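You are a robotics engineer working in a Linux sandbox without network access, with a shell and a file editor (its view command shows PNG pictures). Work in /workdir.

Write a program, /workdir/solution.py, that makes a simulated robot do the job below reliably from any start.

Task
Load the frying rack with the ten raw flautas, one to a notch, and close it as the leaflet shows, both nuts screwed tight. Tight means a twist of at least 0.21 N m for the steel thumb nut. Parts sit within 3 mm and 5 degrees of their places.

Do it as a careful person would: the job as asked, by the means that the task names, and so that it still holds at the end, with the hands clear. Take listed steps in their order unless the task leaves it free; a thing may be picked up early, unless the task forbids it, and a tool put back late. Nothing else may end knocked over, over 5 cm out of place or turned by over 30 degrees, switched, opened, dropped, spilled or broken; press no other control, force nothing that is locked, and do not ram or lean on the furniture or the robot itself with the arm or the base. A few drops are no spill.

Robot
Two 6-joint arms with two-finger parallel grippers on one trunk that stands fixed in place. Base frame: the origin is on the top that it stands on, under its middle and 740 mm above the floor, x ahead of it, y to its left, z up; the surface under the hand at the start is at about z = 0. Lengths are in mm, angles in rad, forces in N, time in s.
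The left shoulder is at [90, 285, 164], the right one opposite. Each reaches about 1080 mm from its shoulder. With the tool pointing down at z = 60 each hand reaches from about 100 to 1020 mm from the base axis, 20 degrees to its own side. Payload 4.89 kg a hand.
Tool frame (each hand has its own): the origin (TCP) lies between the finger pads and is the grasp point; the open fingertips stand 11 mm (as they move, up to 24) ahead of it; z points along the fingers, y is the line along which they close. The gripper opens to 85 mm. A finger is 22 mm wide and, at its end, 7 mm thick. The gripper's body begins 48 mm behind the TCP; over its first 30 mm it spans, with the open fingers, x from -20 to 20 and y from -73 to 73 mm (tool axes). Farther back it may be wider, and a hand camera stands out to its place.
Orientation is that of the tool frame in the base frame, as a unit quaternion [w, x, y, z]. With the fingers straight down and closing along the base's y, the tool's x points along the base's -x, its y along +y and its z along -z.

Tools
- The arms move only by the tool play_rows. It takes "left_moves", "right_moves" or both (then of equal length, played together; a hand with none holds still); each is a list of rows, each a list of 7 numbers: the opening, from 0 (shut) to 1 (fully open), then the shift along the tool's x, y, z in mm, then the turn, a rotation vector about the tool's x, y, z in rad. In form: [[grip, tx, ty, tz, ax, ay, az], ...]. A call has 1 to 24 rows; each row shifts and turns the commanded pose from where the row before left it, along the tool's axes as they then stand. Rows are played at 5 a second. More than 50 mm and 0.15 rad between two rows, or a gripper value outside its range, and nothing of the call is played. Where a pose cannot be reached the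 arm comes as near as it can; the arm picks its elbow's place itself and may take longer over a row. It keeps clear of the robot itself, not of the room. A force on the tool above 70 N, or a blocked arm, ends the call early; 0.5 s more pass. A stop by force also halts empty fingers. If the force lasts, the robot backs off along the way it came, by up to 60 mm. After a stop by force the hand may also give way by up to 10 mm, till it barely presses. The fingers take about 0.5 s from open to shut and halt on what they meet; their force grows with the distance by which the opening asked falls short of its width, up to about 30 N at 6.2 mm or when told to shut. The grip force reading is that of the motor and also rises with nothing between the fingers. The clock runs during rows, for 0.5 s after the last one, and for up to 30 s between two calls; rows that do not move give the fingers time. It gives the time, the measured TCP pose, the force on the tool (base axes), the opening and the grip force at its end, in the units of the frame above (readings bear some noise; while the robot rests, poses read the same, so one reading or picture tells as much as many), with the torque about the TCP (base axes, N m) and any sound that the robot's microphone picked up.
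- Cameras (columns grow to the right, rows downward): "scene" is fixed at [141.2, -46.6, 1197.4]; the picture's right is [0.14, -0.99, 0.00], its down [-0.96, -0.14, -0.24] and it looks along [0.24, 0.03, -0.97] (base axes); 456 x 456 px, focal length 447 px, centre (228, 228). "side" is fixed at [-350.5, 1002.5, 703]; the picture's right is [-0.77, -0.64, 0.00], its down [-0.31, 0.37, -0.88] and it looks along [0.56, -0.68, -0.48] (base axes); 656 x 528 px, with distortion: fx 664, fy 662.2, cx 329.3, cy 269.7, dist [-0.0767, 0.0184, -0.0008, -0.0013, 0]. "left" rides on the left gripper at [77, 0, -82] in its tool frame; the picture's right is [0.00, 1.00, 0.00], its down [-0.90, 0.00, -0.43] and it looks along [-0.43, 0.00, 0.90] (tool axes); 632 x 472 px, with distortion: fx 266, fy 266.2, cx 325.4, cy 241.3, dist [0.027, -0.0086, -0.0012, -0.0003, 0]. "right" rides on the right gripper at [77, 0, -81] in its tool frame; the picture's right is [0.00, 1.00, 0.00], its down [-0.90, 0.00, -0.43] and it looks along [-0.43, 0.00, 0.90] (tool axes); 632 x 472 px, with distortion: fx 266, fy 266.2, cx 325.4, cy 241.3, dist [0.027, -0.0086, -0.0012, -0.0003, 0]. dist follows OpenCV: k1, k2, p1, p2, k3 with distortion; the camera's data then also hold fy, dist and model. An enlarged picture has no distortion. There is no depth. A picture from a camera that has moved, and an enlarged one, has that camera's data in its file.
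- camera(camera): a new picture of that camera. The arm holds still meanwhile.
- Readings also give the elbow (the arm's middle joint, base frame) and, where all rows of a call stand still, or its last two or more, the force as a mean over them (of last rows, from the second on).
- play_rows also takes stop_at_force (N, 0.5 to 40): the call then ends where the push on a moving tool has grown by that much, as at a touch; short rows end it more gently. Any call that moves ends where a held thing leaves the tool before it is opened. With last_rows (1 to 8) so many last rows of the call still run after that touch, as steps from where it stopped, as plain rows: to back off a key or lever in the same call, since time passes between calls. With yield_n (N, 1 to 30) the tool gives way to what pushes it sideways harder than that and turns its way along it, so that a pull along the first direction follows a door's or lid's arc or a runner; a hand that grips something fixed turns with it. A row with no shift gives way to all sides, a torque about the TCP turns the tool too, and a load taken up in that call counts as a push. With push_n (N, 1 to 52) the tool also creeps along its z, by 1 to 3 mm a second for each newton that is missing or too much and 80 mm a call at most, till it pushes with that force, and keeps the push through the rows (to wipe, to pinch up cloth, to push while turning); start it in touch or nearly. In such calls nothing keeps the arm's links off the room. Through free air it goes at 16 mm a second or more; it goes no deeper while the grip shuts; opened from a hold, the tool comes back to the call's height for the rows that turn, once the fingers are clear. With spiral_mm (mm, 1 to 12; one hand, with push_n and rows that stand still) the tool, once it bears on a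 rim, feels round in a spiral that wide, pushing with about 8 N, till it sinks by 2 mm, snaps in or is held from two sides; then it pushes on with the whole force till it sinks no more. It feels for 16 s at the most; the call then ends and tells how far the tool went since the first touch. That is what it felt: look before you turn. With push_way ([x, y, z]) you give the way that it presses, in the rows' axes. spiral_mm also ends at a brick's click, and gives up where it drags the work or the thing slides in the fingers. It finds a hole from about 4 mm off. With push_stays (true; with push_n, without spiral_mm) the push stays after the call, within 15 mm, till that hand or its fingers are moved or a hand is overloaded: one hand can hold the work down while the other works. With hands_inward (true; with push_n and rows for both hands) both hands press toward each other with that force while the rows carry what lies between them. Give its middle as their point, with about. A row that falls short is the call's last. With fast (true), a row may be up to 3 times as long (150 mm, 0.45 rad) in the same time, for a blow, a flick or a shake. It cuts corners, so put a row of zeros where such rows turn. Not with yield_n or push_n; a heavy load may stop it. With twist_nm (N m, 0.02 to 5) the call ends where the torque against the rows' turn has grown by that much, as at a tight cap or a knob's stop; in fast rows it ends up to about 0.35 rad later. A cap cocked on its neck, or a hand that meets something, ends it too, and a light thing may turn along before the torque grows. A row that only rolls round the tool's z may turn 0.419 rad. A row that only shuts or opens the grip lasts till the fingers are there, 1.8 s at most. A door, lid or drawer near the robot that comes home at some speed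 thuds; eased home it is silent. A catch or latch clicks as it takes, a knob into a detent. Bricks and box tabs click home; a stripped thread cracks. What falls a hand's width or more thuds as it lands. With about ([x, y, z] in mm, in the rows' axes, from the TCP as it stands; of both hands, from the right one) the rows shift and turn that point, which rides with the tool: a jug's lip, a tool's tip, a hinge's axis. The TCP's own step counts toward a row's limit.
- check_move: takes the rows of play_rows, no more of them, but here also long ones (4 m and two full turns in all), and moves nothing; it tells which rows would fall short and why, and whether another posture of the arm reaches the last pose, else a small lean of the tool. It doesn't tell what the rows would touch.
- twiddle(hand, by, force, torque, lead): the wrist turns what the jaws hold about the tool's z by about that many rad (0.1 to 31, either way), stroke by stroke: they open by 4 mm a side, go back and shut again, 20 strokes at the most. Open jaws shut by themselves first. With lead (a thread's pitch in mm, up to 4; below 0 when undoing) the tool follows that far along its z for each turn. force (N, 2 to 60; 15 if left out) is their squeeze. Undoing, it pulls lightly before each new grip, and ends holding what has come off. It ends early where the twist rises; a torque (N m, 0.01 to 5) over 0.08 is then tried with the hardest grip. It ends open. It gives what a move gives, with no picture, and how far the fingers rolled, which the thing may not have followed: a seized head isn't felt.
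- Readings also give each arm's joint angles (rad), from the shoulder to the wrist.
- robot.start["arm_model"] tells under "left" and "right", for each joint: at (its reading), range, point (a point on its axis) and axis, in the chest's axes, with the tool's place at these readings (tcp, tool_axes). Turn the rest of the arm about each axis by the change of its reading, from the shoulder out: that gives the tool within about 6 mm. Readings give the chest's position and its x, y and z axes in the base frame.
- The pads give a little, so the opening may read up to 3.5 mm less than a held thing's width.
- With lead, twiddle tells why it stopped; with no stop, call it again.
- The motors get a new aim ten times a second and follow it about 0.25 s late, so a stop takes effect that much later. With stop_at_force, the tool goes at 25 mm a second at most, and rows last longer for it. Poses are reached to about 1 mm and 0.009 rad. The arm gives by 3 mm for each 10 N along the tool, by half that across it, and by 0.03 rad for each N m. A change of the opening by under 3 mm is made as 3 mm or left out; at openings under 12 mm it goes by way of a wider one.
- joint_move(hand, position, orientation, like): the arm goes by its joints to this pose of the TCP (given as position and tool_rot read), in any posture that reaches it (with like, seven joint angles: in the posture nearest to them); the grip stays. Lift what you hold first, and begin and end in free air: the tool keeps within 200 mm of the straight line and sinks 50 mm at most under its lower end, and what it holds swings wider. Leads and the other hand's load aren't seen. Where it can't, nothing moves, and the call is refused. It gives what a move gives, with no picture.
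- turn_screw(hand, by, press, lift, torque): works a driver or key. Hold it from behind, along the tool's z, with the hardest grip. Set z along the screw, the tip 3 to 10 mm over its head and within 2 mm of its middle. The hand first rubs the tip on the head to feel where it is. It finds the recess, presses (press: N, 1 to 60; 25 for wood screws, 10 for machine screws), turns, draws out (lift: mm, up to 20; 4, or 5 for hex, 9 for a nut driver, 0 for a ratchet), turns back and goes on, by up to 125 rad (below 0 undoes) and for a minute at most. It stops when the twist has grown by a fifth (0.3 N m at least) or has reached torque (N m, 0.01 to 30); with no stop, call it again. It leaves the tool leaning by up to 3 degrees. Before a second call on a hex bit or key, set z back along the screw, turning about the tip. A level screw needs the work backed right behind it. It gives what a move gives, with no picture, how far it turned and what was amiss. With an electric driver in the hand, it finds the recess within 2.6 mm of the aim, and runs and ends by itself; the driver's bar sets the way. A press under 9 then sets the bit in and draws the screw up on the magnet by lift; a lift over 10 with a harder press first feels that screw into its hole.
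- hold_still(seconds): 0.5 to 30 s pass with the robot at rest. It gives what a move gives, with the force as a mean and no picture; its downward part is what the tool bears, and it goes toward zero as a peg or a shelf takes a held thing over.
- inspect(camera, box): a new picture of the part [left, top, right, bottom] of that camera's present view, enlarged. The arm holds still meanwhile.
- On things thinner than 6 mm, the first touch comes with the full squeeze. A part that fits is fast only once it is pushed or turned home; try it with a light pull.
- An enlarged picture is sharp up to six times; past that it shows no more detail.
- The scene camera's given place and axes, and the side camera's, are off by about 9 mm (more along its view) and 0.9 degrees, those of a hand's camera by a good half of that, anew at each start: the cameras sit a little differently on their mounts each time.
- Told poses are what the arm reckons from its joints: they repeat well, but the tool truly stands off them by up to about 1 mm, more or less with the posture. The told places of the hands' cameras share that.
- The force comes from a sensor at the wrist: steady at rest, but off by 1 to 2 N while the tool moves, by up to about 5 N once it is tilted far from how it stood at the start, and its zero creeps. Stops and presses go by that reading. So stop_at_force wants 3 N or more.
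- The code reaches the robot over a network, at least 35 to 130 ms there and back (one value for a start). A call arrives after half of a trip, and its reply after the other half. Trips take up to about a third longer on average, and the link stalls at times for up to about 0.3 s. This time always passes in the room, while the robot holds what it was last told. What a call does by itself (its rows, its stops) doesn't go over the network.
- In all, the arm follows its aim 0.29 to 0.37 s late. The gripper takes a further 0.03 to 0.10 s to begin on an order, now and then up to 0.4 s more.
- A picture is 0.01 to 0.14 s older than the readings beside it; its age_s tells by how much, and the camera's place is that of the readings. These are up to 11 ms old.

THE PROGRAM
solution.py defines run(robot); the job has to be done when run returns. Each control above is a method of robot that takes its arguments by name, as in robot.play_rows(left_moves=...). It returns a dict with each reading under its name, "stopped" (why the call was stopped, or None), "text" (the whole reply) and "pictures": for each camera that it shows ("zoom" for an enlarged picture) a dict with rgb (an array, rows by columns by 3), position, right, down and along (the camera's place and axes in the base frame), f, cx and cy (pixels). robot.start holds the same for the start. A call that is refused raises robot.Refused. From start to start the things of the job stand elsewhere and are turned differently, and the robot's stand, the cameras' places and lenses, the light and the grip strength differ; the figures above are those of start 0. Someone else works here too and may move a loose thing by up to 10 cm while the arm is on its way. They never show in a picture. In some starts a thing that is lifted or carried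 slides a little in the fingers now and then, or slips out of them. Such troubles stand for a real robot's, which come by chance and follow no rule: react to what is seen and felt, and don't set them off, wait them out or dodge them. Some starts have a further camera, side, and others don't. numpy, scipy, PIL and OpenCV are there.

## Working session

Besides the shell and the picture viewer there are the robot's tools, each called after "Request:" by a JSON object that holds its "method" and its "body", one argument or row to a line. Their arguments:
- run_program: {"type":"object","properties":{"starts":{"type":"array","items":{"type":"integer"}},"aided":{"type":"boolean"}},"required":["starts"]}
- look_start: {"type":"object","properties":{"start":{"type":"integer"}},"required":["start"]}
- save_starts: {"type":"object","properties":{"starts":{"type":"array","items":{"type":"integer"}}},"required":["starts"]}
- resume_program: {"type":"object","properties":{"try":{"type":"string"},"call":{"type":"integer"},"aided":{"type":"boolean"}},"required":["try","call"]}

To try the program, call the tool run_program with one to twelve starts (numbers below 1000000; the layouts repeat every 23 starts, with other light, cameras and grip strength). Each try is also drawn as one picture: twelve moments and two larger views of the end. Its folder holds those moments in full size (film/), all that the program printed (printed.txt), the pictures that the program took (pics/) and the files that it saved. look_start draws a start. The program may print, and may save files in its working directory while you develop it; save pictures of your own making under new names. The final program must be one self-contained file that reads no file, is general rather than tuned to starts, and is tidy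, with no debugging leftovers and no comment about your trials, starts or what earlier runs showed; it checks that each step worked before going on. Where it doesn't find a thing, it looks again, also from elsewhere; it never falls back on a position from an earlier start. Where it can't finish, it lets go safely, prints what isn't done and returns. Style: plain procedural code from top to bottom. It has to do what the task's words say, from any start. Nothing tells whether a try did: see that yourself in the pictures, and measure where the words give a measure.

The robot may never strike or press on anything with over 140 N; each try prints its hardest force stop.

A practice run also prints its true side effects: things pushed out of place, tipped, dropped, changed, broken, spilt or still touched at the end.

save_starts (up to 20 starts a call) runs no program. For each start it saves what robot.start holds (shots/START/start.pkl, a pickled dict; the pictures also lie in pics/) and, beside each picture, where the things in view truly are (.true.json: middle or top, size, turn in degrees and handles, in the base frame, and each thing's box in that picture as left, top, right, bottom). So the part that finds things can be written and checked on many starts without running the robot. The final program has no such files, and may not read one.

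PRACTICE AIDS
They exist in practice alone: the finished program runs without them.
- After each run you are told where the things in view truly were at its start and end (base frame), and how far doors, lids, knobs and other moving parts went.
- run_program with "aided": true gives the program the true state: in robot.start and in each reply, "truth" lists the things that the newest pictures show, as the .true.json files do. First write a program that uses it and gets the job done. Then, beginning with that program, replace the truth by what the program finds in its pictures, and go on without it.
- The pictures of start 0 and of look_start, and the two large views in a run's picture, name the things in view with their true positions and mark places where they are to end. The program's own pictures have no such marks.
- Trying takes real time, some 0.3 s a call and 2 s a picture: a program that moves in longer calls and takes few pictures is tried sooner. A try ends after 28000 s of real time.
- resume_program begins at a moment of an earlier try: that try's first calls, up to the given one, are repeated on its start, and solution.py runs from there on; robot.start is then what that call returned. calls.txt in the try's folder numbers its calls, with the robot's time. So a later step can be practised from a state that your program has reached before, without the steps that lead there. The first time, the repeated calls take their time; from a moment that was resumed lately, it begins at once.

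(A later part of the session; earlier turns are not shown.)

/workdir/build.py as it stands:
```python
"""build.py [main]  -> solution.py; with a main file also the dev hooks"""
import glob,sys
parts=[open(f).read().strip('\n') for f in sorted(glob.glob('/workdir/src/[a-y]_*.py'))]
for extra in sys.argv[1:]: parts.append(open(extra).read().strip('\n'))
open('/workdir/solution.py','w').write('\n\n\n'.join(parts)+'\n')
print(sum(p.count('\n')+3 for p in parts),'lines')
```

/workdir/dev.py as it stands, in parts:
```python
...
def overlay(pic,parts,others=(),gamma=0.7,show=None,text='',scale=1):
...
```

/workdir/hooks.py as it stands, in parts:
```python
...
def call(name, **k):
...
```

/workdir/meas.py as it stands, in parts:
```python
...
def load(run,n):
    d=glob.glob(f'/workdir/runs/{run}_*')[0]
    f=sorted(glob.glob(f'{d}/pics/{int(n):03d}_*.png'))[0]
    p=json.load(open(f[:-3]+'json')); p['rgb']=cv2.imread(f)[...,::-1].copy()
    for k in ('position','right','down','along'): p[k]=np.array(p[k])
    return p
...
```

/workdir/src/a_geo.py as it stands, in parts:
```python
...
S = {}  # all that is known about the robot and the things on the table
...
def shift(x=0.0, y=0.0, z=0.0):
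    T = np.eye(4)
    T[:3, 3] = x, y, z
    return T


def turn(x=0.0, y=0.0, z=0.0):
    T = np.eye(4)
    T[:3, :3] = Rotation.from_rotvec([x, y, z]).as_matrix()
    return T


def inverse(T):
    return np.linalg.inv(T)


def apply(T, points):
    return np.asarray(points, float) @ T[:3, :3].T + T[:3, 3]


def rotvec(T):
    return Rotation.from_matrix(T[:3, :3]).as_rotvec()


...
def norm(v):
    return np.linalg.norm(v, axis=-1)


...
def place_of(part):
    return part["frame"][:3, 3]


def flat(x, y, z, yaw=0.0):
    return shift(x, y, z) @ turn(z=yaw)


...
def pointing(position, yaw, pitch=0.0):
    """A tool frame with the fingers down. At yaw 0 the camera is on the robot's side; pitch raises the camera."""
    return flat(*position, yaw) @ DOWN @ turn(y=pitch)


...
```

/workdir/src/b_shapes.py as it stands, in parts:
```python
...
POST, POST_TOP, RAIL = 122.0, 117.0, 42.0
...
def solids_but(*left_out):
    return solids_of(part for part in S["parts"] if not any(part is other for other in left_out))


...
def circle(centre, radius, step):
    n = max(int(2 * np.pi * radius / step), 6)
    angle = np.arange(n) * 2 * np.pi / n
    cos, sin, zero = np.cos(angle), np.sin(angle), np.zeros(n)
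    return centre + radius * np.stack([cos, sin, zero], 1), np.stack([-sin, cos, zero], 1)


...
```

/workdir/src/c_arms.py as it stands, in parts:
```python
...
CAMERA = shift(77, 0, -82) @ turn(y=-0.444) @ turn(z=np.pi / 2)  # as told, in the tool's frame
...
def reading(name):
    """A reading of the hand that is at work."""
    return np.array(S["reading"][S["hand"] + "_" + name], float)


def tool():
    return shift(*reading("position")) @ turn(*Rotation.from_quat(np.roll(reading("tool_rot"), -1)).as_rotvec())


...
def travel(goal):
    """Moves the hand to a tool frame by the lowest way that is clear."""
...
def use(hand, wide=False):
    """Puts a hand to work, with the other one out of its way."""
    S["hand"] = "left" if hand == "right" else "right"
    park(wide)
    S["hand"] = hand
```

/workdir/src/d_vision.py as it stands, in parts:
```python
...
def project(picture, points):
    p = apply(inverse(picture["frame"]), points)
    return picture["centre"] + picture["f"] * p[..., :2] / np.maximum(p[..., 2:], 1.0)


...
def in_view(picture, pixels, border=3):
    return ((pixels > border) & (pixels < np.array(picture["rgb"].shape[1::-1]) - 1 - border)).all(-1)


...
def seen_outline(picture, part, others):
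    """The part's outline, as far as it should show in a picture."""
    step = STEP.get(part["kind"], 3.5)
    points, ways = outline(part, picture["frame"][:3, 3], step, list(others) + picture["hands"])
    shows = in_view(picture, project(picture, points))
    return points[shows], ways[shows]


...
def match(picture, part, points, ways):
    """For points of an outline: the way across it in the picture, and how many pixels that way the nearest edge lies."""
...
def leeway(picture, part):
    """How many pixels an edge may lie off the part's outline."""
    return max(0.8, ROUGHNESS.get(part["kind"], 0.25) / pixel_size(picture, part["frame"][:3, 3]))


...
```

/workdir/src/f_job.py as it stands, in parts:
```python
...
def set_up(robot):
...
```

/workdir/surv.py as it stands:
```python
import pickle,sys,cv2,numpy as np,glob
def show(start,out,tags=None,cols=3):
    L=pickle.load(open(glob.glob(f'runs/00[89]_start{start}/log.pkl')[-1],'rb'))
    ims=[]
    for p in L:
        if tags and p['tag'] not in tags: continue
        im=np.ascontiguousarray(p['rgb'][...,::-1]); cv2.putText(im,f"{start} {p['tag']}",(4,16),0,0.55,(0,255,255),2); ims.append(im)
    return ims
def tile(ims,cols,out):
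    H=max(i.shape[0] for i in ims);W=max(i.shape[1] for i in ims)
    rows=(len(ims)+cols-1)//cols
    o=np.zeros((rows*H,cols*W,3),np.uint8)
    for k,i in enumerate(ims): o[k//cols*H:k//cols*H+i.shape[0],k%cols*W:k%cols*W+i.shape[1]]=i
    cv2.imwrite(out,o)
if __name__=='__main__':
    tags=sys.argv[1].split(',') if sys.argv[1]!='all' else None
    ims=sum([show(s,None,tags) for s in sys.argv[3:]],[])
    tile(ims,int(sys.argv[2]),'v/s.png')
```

```bash
cd /workdir && wc -l runs/011_start0/log.txt && cut -c1-230 runs/011_start0/log.txt | sed -n '1,85p'
```

```text
275 runs/011_start0/log.txt
[1 t=2 w=2]  travel -> T[430. 480. 330.] yaw0.00 lean[ 0. -0.]
[1 t=2 w=2]  find_rack
[3 t=4 w=4]      travel -> T[370.   67.1 361.5] yaw1.00 lean[-0.21  0.13]
[4 t=4 w=5]    look_at -> pic0 [340.  20.   0.]
[4 t=4 w=6]    candidates -> base 0: [315. -24.   0.]0.83 [309. -15.  -1.]0.67 [321. -34.  -0.]0.65 [327. -44.   0.]0.63
[4 t=4 w=6]  find_rack -> base[315.  -24.5   0. ] yaw-58.0 z[0. 0. 1.] L0.00
[4 t=4 w=6]  calibrate
[6 t=8 w=9]    travel -> T[363.7   2.1 249.5] yaw0.50 lean[-0.12  0.22]
[9 t=12 w=14]    travel -> T[380.6  59.2 164.6] yaw1.90 lean[-0.24 -0.08]
[12 t=16 w=19]    travel -> T[309.4 -23.  185.1] yaw0.50 lean[ 0.05 -0.09]
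[15 t=21 w=24]    travel -> T[ 317.9 -162.   201.4] yaw-0.90 lean[0.43 0.34]
[18 t=24 w=27]    travel -> T[408.2  15.9 169.5] yaw-0.90 lean[0.08 0.06]
[21 t=28 w=32]    travel -> T[397.2  24.4 151.1] yaw0.50 lean[-0.24  0.44]
[22 t=28 w=33]  calibrate -> [-1.97  2.81 -1.56] [-11.87  -3.46   6.49] base[321.5 -19.4   0.9] yaw-58.3 z[0. 0. 1.] L0.00
[24 t=32 w=37]    travel -> T[ 425.5 -314.2  349.4] yaw0.27 lean[-0.07  0.24]
[25 t=32 w=37]  look_at -> pic7 [ 380. -330.    0.]
[25 t=32 w=38]  candidates -> tray 0: [ 325. -346.    1.]0.70 [ 369. -349.    1.]0.60
[25 t=32 w=39]  candidates -> grid 20: [ 421. -345.   19.]0.84 [ 421. -366.   18.]0.65 [ 421. -325.   19.]0.64 [ 421. -387.   18.]0.56
[25 t=32 w=39]  forget grid[ 421.3 -387.    17.7] yaw90.1 z[-0.01 -0.    1.  ] L0.56
[25 t=32 w=40]  candidates -> tier 20: [ 421. -345.   20.]0.82 [ 316. -346.   20.]0.78 [ 421. -373.   20.]0.56
[25 t=32 w=41]  candidates -> handle 8: [ 501. -400.    8.]0.67
[27 t=38 w=45]    travel -> T[ 228.2 -300.1  299.4] yaw0.61 lean[-0.14  0.21]
[28 t=38 w=45]  look_at -> pic8 [ 190. -330.    0.]
[28 t=38 w=46]  candidates -> spacer 0: [ 239. -311.   23.]0.92 [ 190. -229.   21.]0.80 [ 184. -271.   21.]0.79 [ 186. -357.   16.]0.71
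[28 t=38 w=47]  candidates -> nut 0: [ 239. -473.   22.]0.80 [ 203. -421.   22.]0.69
[29 t=42 w=50]  travel -> T[ 430. -480.  330.] yaw0.00 lean[ 0. -0.]
[29 t=42 w=50]  calibrate
[31 t=46 w=54]    travel -> T[369.7 -46.9 250.4] yaw-0.52 lean[0.12 0.22]
[34 t=50 w=59]    travel -> T[ 385.1 -102.7  170.5] yaw-1.92 lean[ 0.23 -0.09]
[37 t=54 w=64]    travel -> T[315.6 -18.3 193.7] yaw-0.52 lean[-0.05 -0.09]
[40 t=59 w=69]    travel -> T[325.6 131.1 204.8] yaw0.88 lean[-0.42  0.35]
[43 t=62 w=73]    travel -> T[409.8 -51.2 176.2] yaw0.88 lean[-0.08  0.06]
[46 t=67 w=80]    travel -> T[343.2 -83.1 211.2] yaw-1.22 lean[0.28 0.1 ]
[47 t=67 w=81]  calibrate -> [ 1.14 -1.94  4.57] [ 1.77  1.3  -3.49] base[321.1 -19.6  -0. ] yaw-58.3 z[0. 0. 1.] L0.00
[49 t=71 w=84]    travel -> T[412.4 265.8 356.4] yaw-0.41 lean[0.1  0.23]
[50 t=71 w=85]  look_at -> pic15 [360. 290.   0.]
[50 t=71 w=87]  candidates -> flauta 8: [430. 204.  19.]0.86 [430. 204.  19.]0.86 [280. 248.  21.]0.86 [281. 201.  21.]0.85 [429. 252.  20.]0.84 [429. 252.  20.]0.84 [279. 295.  21.]0.82 [427. 299.  20.]0.80 [427. 346.  20.]0.80 [
[50 t=71 w=87]  FOUND base[321.1 -19.6  -0. ] yaw-58.3 z[0. 0. 1.] L0.00
[50 t=71 w=87]  FOUND tray[ 324.8 -345.6    0.9] yaw0.1 z[-0. -0.  1.] L0.70
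[50 t=71 w=87]  FOUND grid[ 421.1 -345.5   19.3] yaw90.1 z[-0. -0.  1.] L0.84
[50 t=71 w=87]  FOUND tier[ 315.6 -345.6   20.1] yaw90.1 z[ 0.01 -0.    1.  ] L0.78
[50 t=71 w=87]  FOUND handle[ 501.1 -400.3    7.5] yaw88.1 z[-0.01 -0.    1.  ] L0.67
[50 t=71 w=87]  FOUND spacer[ 238.6 -311.3   22.8] yaw-0.0 z[0. 0. 1.] L0.92
[50 t=71 w=87]  FOUND spacer[ 190.  -228.7   21.5] yaw0.1 z[0. 0. 1.] L0.80
[50 t=71 w=87]  FOUND spacer[ 184.3 -270.7   21.1] yaw0.1 z[0. 0. 1.] L0.79
[50 t=71 w=87]  FOUND spacer[ 186.4 -356.5   15.8] yaw-2.3 z[ 1.   -0.04  0.  ] L0.71
[50 t=71 w=87]  FOUND nut[ 239.  -473.4   22.1] yaw-0.0 z[0. 0. 1.] L0.80
[50 t=71 w=87]  FOUND nut[ 202.6 -420.6   21.7] yaw0.0 z[0. 0. 1.] L0.69
[50 t=71 w=87]  FOUND flauta[430.1 204.2  18.9] yaw1.1 z[0. 0. 1.] L0.86
[50 t=71 w=87]  FOUND flauta[280.2 248.2  21.1] yaw1.6 z[0. 0. 1.] L0.86
[50 t=71 w=87]  FOUND flauta[281.  201.2  20.6] yaw1.4 z[0. 0. 1.] L0.85
[50 t=71 w=87]  FOUND flauta[428.5 251.6  19.9] yaw1.4 z[0. 0. 1.] L0.84
[50 t=71 w=87]  FOUND flauta[279. 295.  21.] yaw1.5 z[0. 0. 1.] L0.82
[50 t=71 w=87]  FOUND flauta[427.4 298.6  19.9] yaw1.5 z[0. 0. 1.] L0.80
[50 t=71 w=87]  FOUND flauta[426.5 345.6  19.6] yaw1.5 z[0. 0. 1.] L0.80
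[50 t=71 w=87]  FOUND flauta[276.7 389.   19.6] yaw1.3 z[0. 0. 1.] L0.79
[50 t=71 w=87]  FOUND flauta[277.8 341.9  20.1] yaw1.3 z[0. 0. 1.] L0.79
[50 t=71 w=87]  FOUND flauta[425.7 392.8  19.1] yaw1.4 z[0. 0. 1.] L0.77
[50 t=71 w=87]  ==== FILL flauta [-81.    0.   24.5]
[51 t=71 w=89]  choose_grip -> left [flauta[276.7 389.   19.6] yaw1.3 z[0. 0. 1.] L0.79, T[302.8 389.6  38.4] yaw0.02 lean[-0.01  0.26]]
[52 t=75 w=92]  travel -> T[336.2 390.4 164.1] yaw0.02 lean[-0.01  0.26]
[53 t=77 w=93]  set_opening -> 37 None at [335.7 389.9 164.4] F[0.9 0.3 0. ] w37.3 g0.1
[54 t=77 w=94]  refit -> True [pic16] flauta[276.4 389.8  19.1] yaw1.3 z[0. 0. 1.] L0.83
[55 t=81 w=98]  feel -> [-21.6   0.7 -83. ] False at [313.2 391.1  80.6] F[0.2 0.1 0.4] w37.3 g0.0
[56 t=81 w=99]  refit -> True [pic16, pic17] flauta[276.5 389.9  19. ] yaw1.3 z[0.01 0.   1.  ] L0.77
[60 t=86 w=102]  settle -> [ 0.45 -0.58 -0.39] [-2.  4.  8.]
[61 t=89 w=106]  feel -> [-11.8  -0.3 -43.4] False at [302.3 390.3  37.3] F[0.9 0.  0.1] w37.3 g0.0
[62 t=90 w=108]  set_opening -> 21.7 None at [302.3 390.3  37.4] F[1.2 0.  1.3] w23.5 g5.8
[64 t=92 w=110]  choose_seat -> [F[-81.    0.   24.5], 0]
[64 t=92 w=110]  put_in F[-81.    0.   24.5] 0
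[65 t=95 w=116]    travel -> T[300.4  62.7 182.5] yaw0.55 lean[-0.14  0.22]
[66 t=95 w=117]    follow_rack -> pic18 base[321.  -18.9   1.2] yaw-58.2 z[0. 0. 1.] L0.00 L0.84
[66 t=95 w=117]    look_in_hand -> True pic18 [19.8   0.1  25.05] rot[ 256.   -0. -967.] L0.87
[70 t=100 w=125]    settle -> [ 0.11  0.39 -0.56] [ 1. -2.  6.]
[72 t=106 w=135]    feel -> [   0.     0.  -117.3] False at [299.1  63.   68. ] F[ 0.5  0.2 -0.3] w23.5 g4.8
[73 t=106 w=136]    follow_rack -> pic19 base[321.2 -18.9   0.6] yaw-58.3 z[0. 0. 1.] L0.00 L0.86
[73 t=106 w=136]    look_in_hand -> True pic19 [19.8   0.19 25.3 ] rot[ 257.   -0. -966.] L0.83
[77 t=111 w=143]    settle -> [-0.51 -0.63 -0.01] [-7.  1. -5.]
[78 t=114 w=147]    feel -> [  0.    0.  -21.3] False at [301.2  63.1  44.8] F[ 0.7  0.  -0.8] w23.5 g5.4
[79 t=115 w=150]    set_opening -> 28 None at [301.2  63.1  44.8] F[ 1.   0.1 -0.2] w28.1 g0.1
[81 t=116 w=152]    follow_rack -> pic20 base[320.9 -18.9   0.9] yaw-58.4 z[0. 0. 1.] L0.00 L0.83
[81 t=116 w=152]  check (0.7470034841462372, array([ 0.29,  0.08, -0.16]))
[81 t=116 w=152]  ==== FILL flauta [-40.5   0.   24.5]
[82 t=116 w=153]  choose_grip -> left [flauta[281.  201.2  20.6] yaw1.4 z[0. 0. 1.] L0.85, T[307.1 201.8  39.5] yaw0.02 lean[-0.01  0.26]]
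[83 t=119 w=155]  travel -> T[340.5 202.6 165.1] yaw0.02 lean[-0.01  0.26]
```

```bash
cd /workdir && cut -c1-200 runs/011_start0/log.txt | grep -n "check\|settle" | cut -c1-110 | sed -n 4,40p; cut -c1-200 runs/011_start0/log.txt | sed -n '170,215p'
cat >> dev.py <<'E'
def logof(run,start=None):
    d=sorted(glob.glob(f'/workdir/runs/{int(run):03d}_start{start if start is not None else "*"}'))[0]
    pics,states=pickle.load(open(d+'/log.pkl','rb'))
    for p in pics: p['rgb']=cv2.imdecode(p['png'],1)
    return pics,states
def enter(p):
    S.clear(); S.update(pickle.loads(pickle.dumps(p['state']))); return p
E
cat > show.py <<'E'
"""show.py run start cols n n n...  -> v/s.png with the state AFTER each picture (next picture's state) overlaid; suffix r = raw"""
exec(open('/workdir/dev.py').read())
run,start,cols,*ns=sys.argv[1:]
pics,states=logof(run,start); ims=[]
for n in ns:
    p=pics[int(n.rstrip('r'))]; enter(p)
    if n.endswith('r'): ims.append(overlay(p,[],text=n)); continue
    im=None; parts=[q for q in S['parts'] if in_view(p,project(p,place_of(q)),-150)]
    im=overlay(p,[],text=n)
    for q in parts:
        oth=solids_but(q); pts,w=seen_outline(p,q,oth)
        if len(pts)<3: continue
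        ok=abs(match(p,q,pts,w)[1])<1.7*leeway(p,q)
        for uv,o in zip(project(p,pts),ok): cv2.circle(im,tuple(int(round(v)) for v in uv),1,(0,255,0) if o else (255,0,255),-1)
    ims.append(im)
tile(ims,int(cols),'v/s.png')
E
```

```text
82:[81 t=116 w=152]  check (0.7470034841462372, array([ 0.29,  0.08, -0.16]))
90:[91 t=129 w=165]  settle -> [-0.07 -0.31 -0.35] [ 2. -7. -8.]
98:[101 t=143 w=186]    settle -> [ 0.15  0.03 -0.07] [ 2. -0. -2.]
102:[108 t=154 w=204]    settle -> [-0.72 -0.89  0.48] [-4.  7.  1.]
106:[112 t=159 w=213]  check (0.7816596399935021, array([ 0.3 ,  0.39, -0.3 ]))
114:[122 t=172 w=226]  settle -> [-0.63  0.29 -0.38] [-1.  4.  5.]
122:[132 t=186 w=248]    settle -> [-0.25 -0.21 -0.89] [-0.  8.  0.]
126:[139 t=197 w=267]    settle -> [-0.03 -0.36 -0.3 ] [-0.  1.  2.]
130:[143 t=202 w=279]  check (0.7459953484306632, array([-1.54,  0.77, -0.51]))
138:[153 t=216 w=295]  settle -> [ 0.19 -0.32  0.71] [-1.  2.  3.]
146:[160 t=228 w=315]    settle -> [ 0.07  0.24 -0.17] [ 0. -1. -2.]
150:[167 t=239 w=335]    settle -> [-0.82  0.02 -0.04] [ 5.  2. -1.]
154:[171 t=244 w=347]  check (0.8125326448743, array([-0.53,  0.68, -0.45]))
162:[181 t=258 w=362]  settle -> [ 0.03 -0.   -0.42] [-1. -1. -1.]
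170:[191 t=274 w=389]    settle -> [ 0.53  0.06 -0.5 ] [-1. -0.  4.]
174:[198 t=285 w=411]    settle -> [-0.24 -0.17  0.38] [-1.  1. -1.]
178:[202 t=290 w=422]  check (0.7735132057716636, array([ 0.19,  0.4 , -0.53]))
187:[214 t=309 w=444]  settle -> [ 0.3  -0.67  0.45] [ 4. -1.  1.]
[191 t=274 w=389]    settle -> [ 0.53  0.06 -0.5 ] [-1. -0.  4.]
[193 t=280 w=401]    feel -> [   0.     0.  -117.3] False at [383.7 -75.9  67.3] F[-0.1  0.4  0. ] w23.5 g5.8
[194 t=280 w=402]    follow_rack -> pic39 base[320.7 -19.3   0.8] yaw-58.2 z[0. 0. 1.] L0.00 L0.58
[194 t=280 w=402]    look_in_hand -> True pic39 [20.38  0.16 24.93] rot[ 254.   -0. -967.] L0.74
[198 t=285 w=411]    settle -> [-0.24 -0.17  0.38] [-1.  1. -1.]
[199 t=288 w=417]    feel -> [  0.    0.  -21.3] False at [386.2 -74.7  44. ] F[ 0.6  0.2 -0.6] w23.5 g6.2
[200 t=289 w=419]    set_opening -> 28 None at [386.2 -74.7  44. ] F[0.5 0.1 0.3] w27.5 g0.0
[202 t=290 w=422]    follow_rack -> pic40 base[320.9 -19.5   0.7] yaw-58.1 z[0. 0. 1.] L0.00 L0.59
[202 t=290 w=422]  check (0.7735132057716636, array([ 0.19,  0.4 , -0.53]))
[202 t=290 w=422]  ==== FILL spacer [-122.     0.    28.5]
[204 t=296 w=429]    travel -> T[430. 480. 330.] yaw0.00 lean[ 0. -0.]
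[205 t=296 w=430]  choose_grip -> right [spacer[ 238.6 -311.3   22.8] yaw-0.0 z[0. 0. 1.] L0.92, T[ 245.6 -311.3   48.5] yaw0.00 lean[0.  0.3]]
[206 t=299 w=432]  travel -> T[ 284.1 -311.3  172.7] yaw0.00 lean[0.  0.3]
[207 t=300 w=434]  set_opening -> 38 None at [ 284.2 -311.   172.3] F[-0.1 -0.8  0.3] w38.1 g0.0
[208 t=300 w=434]  refit -> True [pic41] spacer[ 238.3 -311.3   23.4] yaw-0.0 z[0. 0. 1.] L0.97
[209 t=305 w=439]  feel -> [-25.6  -0.3 -80.1] False at [ 258.2 -311.3   93.2] F[-0.1 -0.4  0. ] w38.1 g0.0
[210 t=305 w=440]  refit -> True [pic41, pic42] spacer[ 238.3 -311.3   23.7] yaw0.0 z[0. 0. 1.] L0.89
[214 t=309 w=444]  settle -> [ 0.3  -0.67  0.45] [ 4. -1.  1.]
[215 t=313 w=448]  feel -> [-13.3  -0.  -43. ] False at [ 244.6 -312.6   49.6] F[ 0.  -1.1  0.2] w38.1 g0.1
[216 t=314 w=451]  set_opening -> 0 None at [ 244.4 -312.6   48.5] F[-0.3 -0.8  0.1] w21.9 g29.7
[218 t=316 w=460]  choose_seat -> [F[-122.     0.    28.5], 16]
[218 t=316 w=460]  put_in F[-122.     0.    28.5] 16
[219 t=322 w=467]    travel -> T[260.7  88.6 192.5] yaw0.82 lean[-0.22  0.2 ]
[220 t=322 w=468]    follow_rack raised Setback the rack isn't where it was
[220 t=322 w=468]  put_in raised Setback the rack isn't where it was
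[220 t=322 w=468]  back_off
[221 t=324 w=471]  find_rack
[223 t=326 w=476]      travel -> T[344.6  22.3 359.4] yaw0.99 lean[-0.21  0.14]
[224 t=326 w=476]    look_at -> pic44 [320.88 -19.49   0.  ]
[224 t=326 w=478]    candidates -> base 0: 
[226 t=330 w=485]      travel -> T[ 518.7 -121.   359.4] yaw0.57 lean[-0.14  0.21]
[227 t=330 w=486]    look_at -> pic45 [ 480.   -149.49    0.  ]
[227 t=330 w=488]    candidates -> base 0: 
[229 t=335 w=496]      travel -> T[462.5  93.2 361.8] yaw0.90 lean[-0.04  0.03]
[230 t=335 w=496]    look_at -> pic46 [480.   110.51   0.  ]
[230 t=335 w=498]    candidates -> base 0: 
[232 t=340 w=508]      travel -> T[ 361.7 -254.1  359.4] yaw0.49 lean[-0.12  0.22]
[233 t=340 w=509]    look_at -> pic47 [ 320.88 -279.49    0.  ]
[233 t=340 w=510]    candidates -> base 0: 
[235 t=346 w=521]      travel -> T[309.2 218.9 361.8] yaw1.19 lean[-0.05  0.02]
[236 t=346 w=522]    look_at -> pic48 [320.88 240.51   0.  ]
[236 t=346 w=524]    candidates -> base 0: 
[238 t=351 w=533]      travel -> T[179.9 -67.2 342.7] yaw0.74 lean[-0.3   0.33]
[239 t=351 w=533]    look_at -> pic49 [  94.68 -149.49    0.  ]
[239 t=351 w=535]    candidates -> base 0: 
[242 t=356 w=542]      travel -> T[174.6 198.  342.7] yaw0.81 lean[-0.33  0.31]
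```

```bash
cd /workdir && python3 show.py 11 0 3 18 39 40 42 43 44
```

```text
(no output)
```

View /workdir/v/s.png

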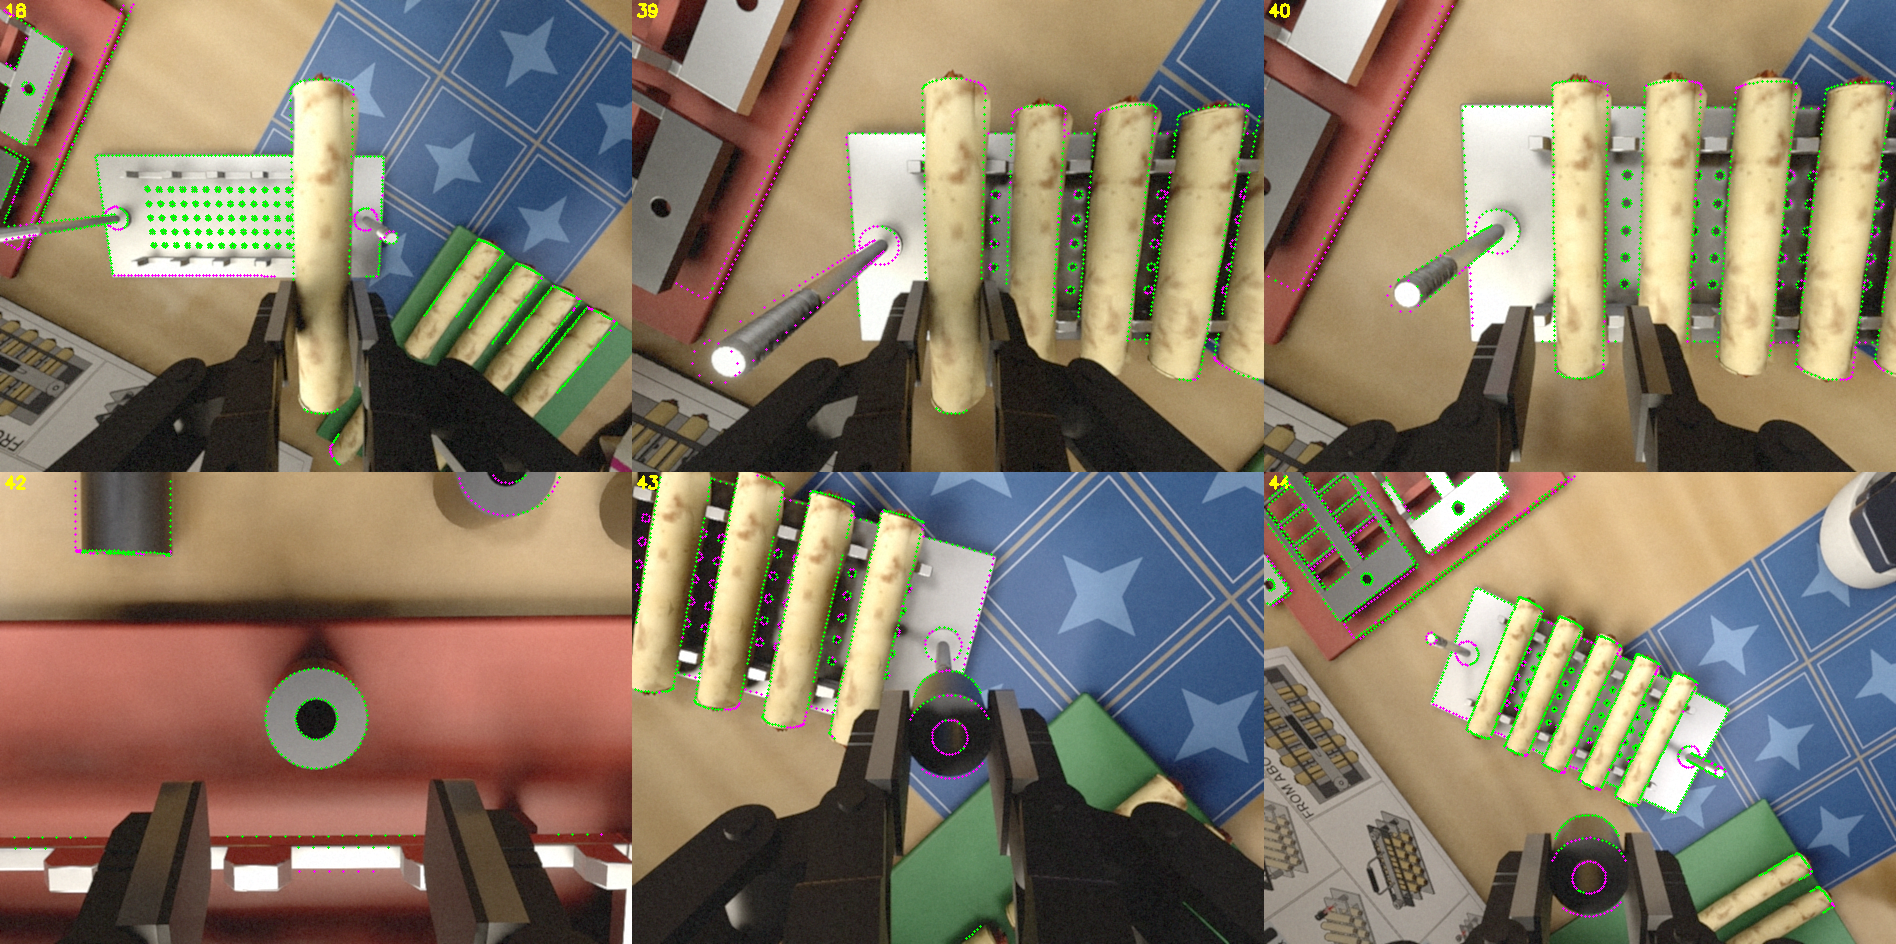

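```bash
cd /workdir && cat > /tmp/a.py <<'E'
exec(open('/workdir/dev.py').read())
pics,states=logof(11,0); ims=[]
def ortho(p,F,x0,x1,z0,z1,res):
    X,Z=np.meshgrid(np.arange(x0,x1,res),np.arange(z1,z0,-res))
    uv=project(p,apply(F,np.stack([X,0*X,Z],-1).reshape(-1,3))).reshape(*X.shape,2).astype(np.float32)
    return cv2.remap(np.ascontiguousarray(p['rgb'][...,::-1]),uv[...,0],uv[...,1],cv2.INTER_CUBIC)
for n in (1,2,3,4,5,6,19,20,39,40):
    p=enter(pics[n]); 
    if n<8: 
        st=pics[7]['state']; p['frame']=p['tool']@CAMERA@st['mount']['right']; R=st['rack']['frame']
    else: R=pics[n+1]['state']['rack']['frame']
    for s in (-1,1):
        c=apply(R,[s*POST,0,0])
        if not in_view(p,project(p,c+[0,0,117]),10): continue
        d=p['frame'][:3,3]-c; F=flat(*c,np.arctan2(d[1],d[0])+np.pi/2)
        im=ortho(p,F,-13,13,0,135,0.15)
        for x in (-4,-3,3,4): im[::12,int((x+13)/0.15)]=(0,255,0) if abs(x)==4 else (0,0,255)
        for z in (117,91,13.5): im[int((135-z)/0.15),::4]=(255,0,0)
        cv2.putText(im,'%d %d'%(n,np.degrees(np.arctan2(norm(d[:2]),d[2]-117))),(4,16),0,0.55,(0,255,255),2); ims.append(im)
tile(ims,len(ims),'v/s.png')
E
python3 /tmp/a.py
```

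```text
(no output)
```

View /workdir/v/s.png

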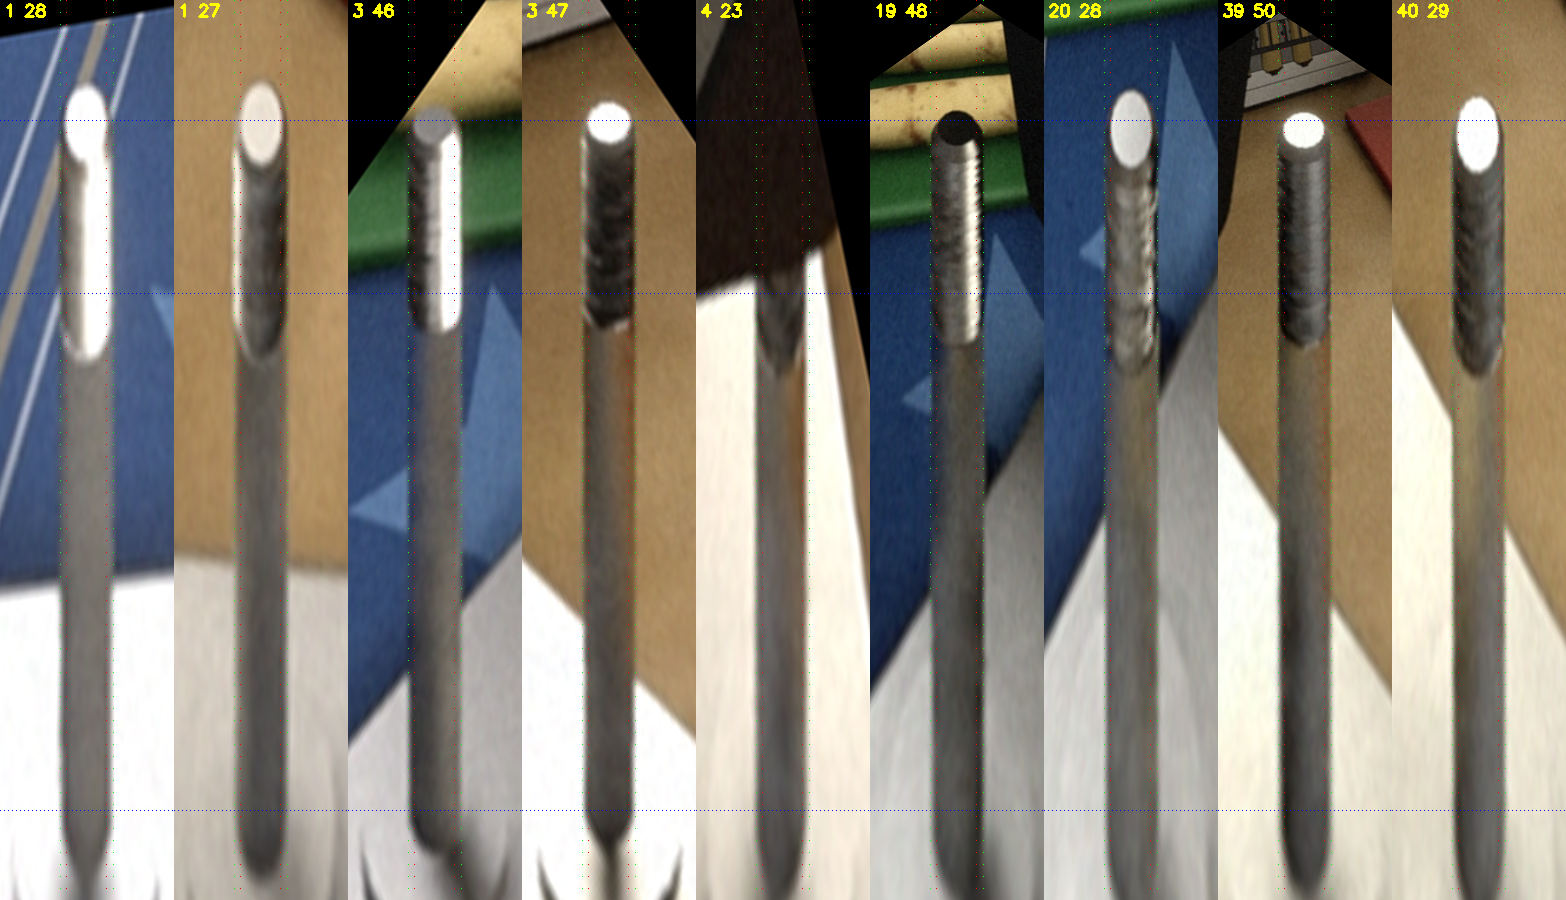

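```bash
cd /workdir && cat > /tmp/a.py <<'E'
exec(open('/workdir/dev.py').read())
pics,states=logof(11,0)
p=enter(pics[39]); print(S['rack']['frame'][:3,3], p['frame'][:3,3], p['f'])
R=pics[40]['state']['rack']; print(R['frame'][:3,3], S['parts'][0] is S['rack'])
im=overlay(p,[R],scale=2.5,show='base'); cv2.imwrite('v/s.png',im[400:,:900])
E
python3 /tmp/a.py
cat > /tmp/m3.py <<'E'
def main(robot):
    set_up(robot)
    use("right")
    rng=np.random.default_rng(0); out=[]
    C=tool()
    for base in (pointing([330,-30,200],0.5), pointing([400,150,200],1.2,0.26)):
        travel(base)
        # force a known commanded pose by tracking from here on
        C=np.eye(4)
        for i in range(70):
            if i<40: goal=shift(*rng.normal(0,0.5,3))@turn(*rng.normal(0,0.002,3))
            elif i<60: goal=shift(z=(i-40)*0.8)
            else: goal=shift(*rng.normal(0,12,3))@turn(*rng.normal(0,0.02,3)) if i%2==0 else np.eye(4)
            st=inverse(C)@goal; C=goal
            call("play_rows",right_moves=[[1.0,*map(float,st[:3,3]),*map(float,rotvec(st))],[1.0,0,0,0,0,0,0]])
            a=(tool(),reading("joint angles"))
            if i%10==5: call("play_rows",right_moves=[[1.0,0,0,0,0,0,0]]*3)
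            out.append((base,C,*a,tool()))
    pickle.dump((out,robot.start["arm_model"]),open("moves.pkl","wb"))
E
python3 build.py hooks.py /tmp/m3.py
```

```text
[321.05 -20.17   0.91] [ 336.51 -103.17  161.44] 270.8
[320.67 -19.26   0.8 ] True
1360 lines
```

View /workdir/v/s.png

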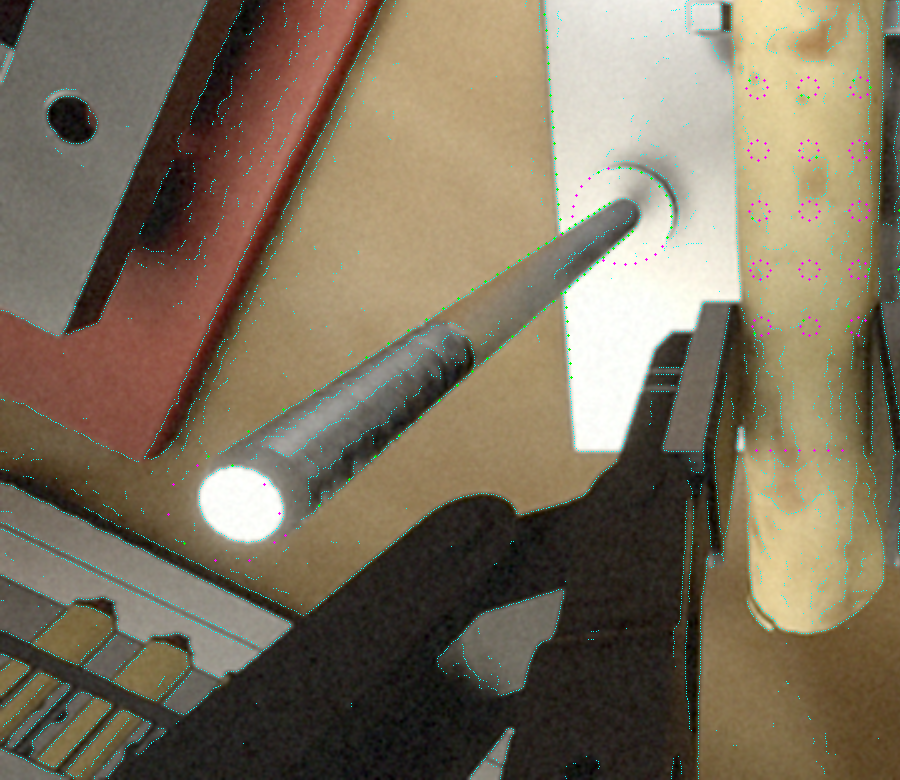

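Request:
{"method": "run_program", "body": {
  "starts": [0]
}}

```text
start 0: the program ran to its end; ended at 167 s after 157 calls; force stops 0; side effects: none; picture: runs/012_start0/film.png
truly, at the start (base frame, mm): rack base middle [321.0, -19.0, 59.0], turned 122.0 degrees; raw flauta middle [276.0, 389.0, 20.0], turned -89.0 degrees; raw flauta middle [277.0, 342.0, 20.0], turned -89.0 degrees; raw flauta middle [278.0, 295.0, 20.0], turned -89.0 degrees; raw flauta middle [279.0, 248.0, 20.0], turned -89.0 degrees; raw flauta middle [280.0, 201.0, 20.0], turned -89.0 degrees; dark spacer middle [184.0, -269.0, 15.0], turned -94.0 degrees; dark spacer middle [190.0, -226.0, 15.0], turned -153.0 degrees; raw flauta middle [426.0, 392.0, 20.0], turned -89.0 degrees; raw flauta middle [427.0, 345.0, 20.0], turned -89.0 degrees; raw flauta middle [428.0, 298.0, 20.0], turned -89.0 degrees; raw flauta middle [429.0, 251.0, 20.0], turned -89.0 degrees; raw flauta middle [430.0, 204.0, 20.0], turned -89.0 degrees; dark spacer middle [238.0, -311.0, 23.0], turned -90.0 degrees; dark spacer middle [186.0, -356.0, 10.0], turned -92.0 degrees; notched tier middle [315.0, -345.0, 31.0], turned -90.0 degrees
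truly, at the end (base frame, mm): rack base middle [321.0, -19.0, 59.0], turned 122.0 degrees; raw flauta middle [276.0, 389.0, 20.0], turned -89.0 degrees; raw flauta middle [277.0, 342.0, 20.0], turned -89.0 degrees; raw flauta middle [278.0, 295.0, 20.0], turned -89.0 degrees; raw flauta middle [279.0, 248.0, 20.0], turned -89.0 degrees; raw flauta middle [280.0, 201.0, 20.0], turned -89.0 degrees; dark spacer middle [184.0, -269.0, 15.0], turned -94.0 degrees; dark spacer middle [190.0, -226.0, 15.0], turned -153.0 degrees; raw flauta middle [426.0, 392.0, 20.0], turned -89.0 degrees; raw flauta middle [427.0, 345.0, 20.0], turned -89.0 degrees; raw flauta middle [428.0, 298.0, 20.0], turned -89.0 degrees; raw flauta middle [429.0, 251.0, 20.0], turned -89.0 degrees; raw flauta middle [430.0, 204.0, 20.0], turned -89.0 degrees; dark spacer middle [238.0, -311.0, 23.0], turned -90.0 degrees; dark spacer middle [186.0, -356.0, 10.0], turned -92.0 degrees; notched tier middle [315.0, -345.0, 31.0], turned -90.0 degrees
```

```bash
cd /workdir && cat > /tmp/a.py <<'E'
exec(open('/workdir/dev.py').read())
out,model=pickle.load(open('runs/012_start0/moves.pkl','rb'))
for k in (0,70):
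    E=[]
    for base,C,T,q,T2 in out[k:k+70]:
        e=inverse(base@C)@T; E.append([*e[:3,3],*1000*rotvec(e)])
    E=np.array(E)
    for nm,sl in (('tiny',slice(0,40)),('line',slice(40,60)),('big',slice(60,70))): print(nm,'mean',E[sl].mean(0),'sd',E[sl].std(0))
    if k==0:
        for i in list(range(0,14))+list(range(40,70)):
            base,C,T,q,T2=out[k+i]; print(i,C[:3,3],'err',E[i],(q*1000).astype(int)[[0,1,3,4,5,6]],'drift',(inverse(T)@T2)[:3,3] if i%10==5 else '')
E
python3 /tmp/a.py
```

```text
tiny mean [ 0.21 -0.47 -0.28 -2.62  1.22  0.38] sd [0.27 0.39 0.27 3.   1.88 1.89]
line mean [ 0.37 -0.78 -0.37 -6.31  0.45  0.83] sd [0.11 0.12 0.31 0.   0.   0.  ]
big mean [ 0.19 -0.3  -0.22 -1.76  0.74 -0.57] sd [0.27 0.26 0.26 1.5  1.9  1.5 ]
0 [ 0.06 -0.07  0.32] err [ 0.6   0.31 -0.52 -4.58  2.02  0.11] [ 677  -23 1977 1953 1566  176] drift 
1 [ 0.65  0.47 -0.35] err [ 0.01 -0.23  0.15 -1.84  2.19  0.75] [ 677  -23 1977 1953 1566  176] drift 
2 [-1.16 -0.11 -0.62] err [ 0.16 -0.55 -0.58 -2.91  2.03  1.46] [ 674  -21 1972 1951 1566  175] drift 
3 [ 0.21  0.52 -0.06] err [ 0.69 -0.49 -0.34  0.65  4.26  0.12] [ 681  -19 1972 1948 1573  182] drift 
4 [ 0.45  0.05 -0.37] err [ 0.31  0.03 -0.03 -4.46  1.37  0.39] [ 677  -23 1977 1955 1566  176] drift 
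5 [-0.5  -0.1  -0.08] err [ 0.11  0.   -0.02 -5.95  2.46  0.11] [ 675  -21 1976 1955 1566  176] drift [ 0.   0.  -0.1]
6 [-0.33 -0.06  0.39] err [-0.07 -0.04 -0.49  4.31 -1.82 -2.2 ] [ 682  -21 1976 1958 1578  183] drift 
7 [0.67 0.39 0.13] err [ 0.35 -0.18 -0.33  4.01  0.   -3.09] [ 681  -19 1972 1950 1573  182] drift 
8 [0.9  0.66 0.18] err [ 0.08 -0.58 -0.38 -1.95  0.96 -0.49] [ 677  -23 1977 1955 1566  176] drift 
9 [-0.64  0.2   0.21] err [ 0.52 -0.6  -0.42 -6.26  5.25  2.15] [ 675  -21 1976 1955 1566  176] drift 
10 [-0.22 -0.58  0.87] err [ 0.53 -0.61  0.13 -3.38  0.29  1.34] [ 674  -23 1979 1958 1566  175] drift 
11 [0.79 0.66 0.32] err [ 0.05 -0.54 -0.32  0.04  0.85 -0.54] [ 677  -23 1977 1955 1566  176] drift 
12 [ 0.5  -0.31  0.91] err [ 0.61 -0.68  0.09 -1.73  2.27 -1.04] [ 674  -23 1981 1958 1566  175] drift 
13 [0.02 1.   0.09] err [ 0.44 -0.18 -0.09 -3.6   3.64  3.01] [ 679  -21 1976 1955 1566  180] drift 
40 [0. 0. 0.] err [ 0.48 -0.88 -0.8  -6.31  0.45  0.83] [ 675  -23 1976 1953 1566  175] drift 
41 [0.  0.  0.8] err [ 0.38 -0.7  -0.6  -6.31  0.45  0.83] [ 675  -23 1977 1957 1566  175] drift 
42 [0.  0.  1.6] err [ 0.48 -0.88 -0.4  -6.31  0.45  0.83] [ 675  -21 1979 1958 1566  175] drift 
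43 [0.  0.  2.4] err [ 0.34 -0.61 -0.1  -6.31  0.45  0.83] [ 675  -21 1981 1962 1566  175] drift 
44 [0.  0.  3.2] err [ 0.34 -0.84  0.   -6.31  0.45  0.83] [ 675  -19 1983 1965 1566  175] drift 
45 [0. 0. 4.] err [ 0.34 -0.84 -0.8  -6.31  0.45  0.83] [ 675  -19 1983 1965 1566  175] drift [-0. -0.  0.]
46 [0.  0.  4.8] err [ 0.43 -0.79 -0.5  -6.31  0.45  0.83] [ 675  -17 1984 1967 1566  175] drift 
47 [0.  0.  5.6] err [ 0.29 -0.53 -0.2  -6.31  0.45  0.83] [ 675  -17 1986 1970 1566  175] drift 
48 [0.  0.  6.4] err [ 0.3  -0.75  0.   -6.31  0.45  0.83] [ 675  -16 1990 1972 1566  175] drift 
49 [0.  0.  7.2] err [ 0.3  -0.75 -0.9  -6.31  0.45  0.83] [ 675  -16 1988 1972 1566  175] drift 
50 [0. 0. 8.] err [ 0.38 -0.7  -0.5  -6.31  0.45  0.83] [ 675  -16 1991 1976 1566  175] drift 
51 [0.  0.  8.8] err [ 0.34 -0.61 -0.4  -6.31  0.45  0.83] [ 675  -14 1993 1979 1566  175] drift 
52 [0.  0.  9.6] err [ 0.39 -0.93 -0.2  -6.31  0.45  0.83] [ 675  -12 1995 1981 1566  175] drift 
53 [ 0.   0.  10.4] err [ 0.34 -0.84  0.2  -6.31  0.45  0.83] [ 675  -12 1997 1984 1566  175] drift 
54 [ 0.   0.  11.2] err [ 0.34 -0.84 -0.6  -6.31  0.45  0.83] [ 675  -12 1997 1984 1566  175] drift 
55 [ 0.  0. 12.] err [ 0.02 -0.67 -0.3  -6.31  0.45  0.83] [ 675  -10 1998 1988 1566  175] drift [ 0.05 -0.09 -0.  ]
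56 [ 0.   0.  12.8] err [ 0.52 -0.74 -0.2  -6.31  0.45  0.83] [ 675  -10 2000 1990 1566  175] drift 
57 [ 0.   0.  13.6] err [ 0.39 -0.93  0.1  -6.31  0.45  0.83] [ 675   -9 2001 1993 1566  175] drift 
58 [ 0.   0.  14.4] err [ 0.44 -1.01 -0.7  -6.31  0.45  0.83] [ 675   -9 2001 1993 1566  175] drift 
59 [ 0.   0.  15.2] err [ 0.57 -0.83 -0.5  -6.31  0.45  0.83] [ 675   -7 2004 1997 1566  175] drift 
60 [15.56 -4.15 10.26] err [-0.32 -0.17 -0.27 -2.95 -1.3  -3.22] [ 665  -37 2012 1944 1553  166] drift 
61 [0. 0. 0.] err [ 0.01 -0.22  0.   -0.99  3.88  0.83] [ 677  -19 1972 1950 1569  178] drift 
62 [-4.58 30.63 -3.89] err [ 0.09 -0.49 -0.32  0.14  2.13  1.63] [ 728   16 1927 1944 1546  229] drift 
63 [0. 0. 0.] err [ 0.46 -0.21 -0.4  -1.94 -0.49  0.83] [ 677  -21 1976 1953 1569  178] drift 
64 [ 12.8  -11.06   9.66] err [ 0.54 -0.23 -0.46 -3.42  0.31 -2.42] [ 667  -54 2037 1991 1587  168] drift 
65 [0. 0. 0.] err [ 0.37 -0.26  0.   -0.49  1.94 -1.11] [ 677  -21 1974 1953 1571  178] drift [-0.09 -0.05 -0.1 ]
66 [-9.97 28.15 -8.45] err [ 0.26  0.05 -0.16 -1.99 -0.09 -0.48] [ 731   14 1923 1960 1566  222] drift 
67 [0. 0. 0.] err [ 0.27 -0.08  0.3  -1.94 -0.49 -1.11] [ 677  -21 1976 1955 1569  178] drift 
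68 [-0.07  9.21 -7.33] err [-0.17 -0.45 -0.67 -4.46  3.5  -1.49] [ 695  -30 1970 1965 1566  176] drift 
69 [0. 0. 0.] err [ 0.39 -0.93 -0.2   0.49 -1.94  0.83] [ 677  -23 1977 1957 1571  178] drift 
tiny mean [-0.56  0.41  0.12 -1.47  1.63 -1.07] sd [0.29 0.36 0.39 1.94 2.1  1.71]
line mean [-0.59  0.53  0.17 -1.37  1.49 -0.81] sd [0.23 0.33 0.35 0.   0.   0.  ]
big mean [-0.69  0.76  0.4  -1.86  2.03 -0.57] sd [0.15 0.17 0.21 2.76 2.67 1.87]
```

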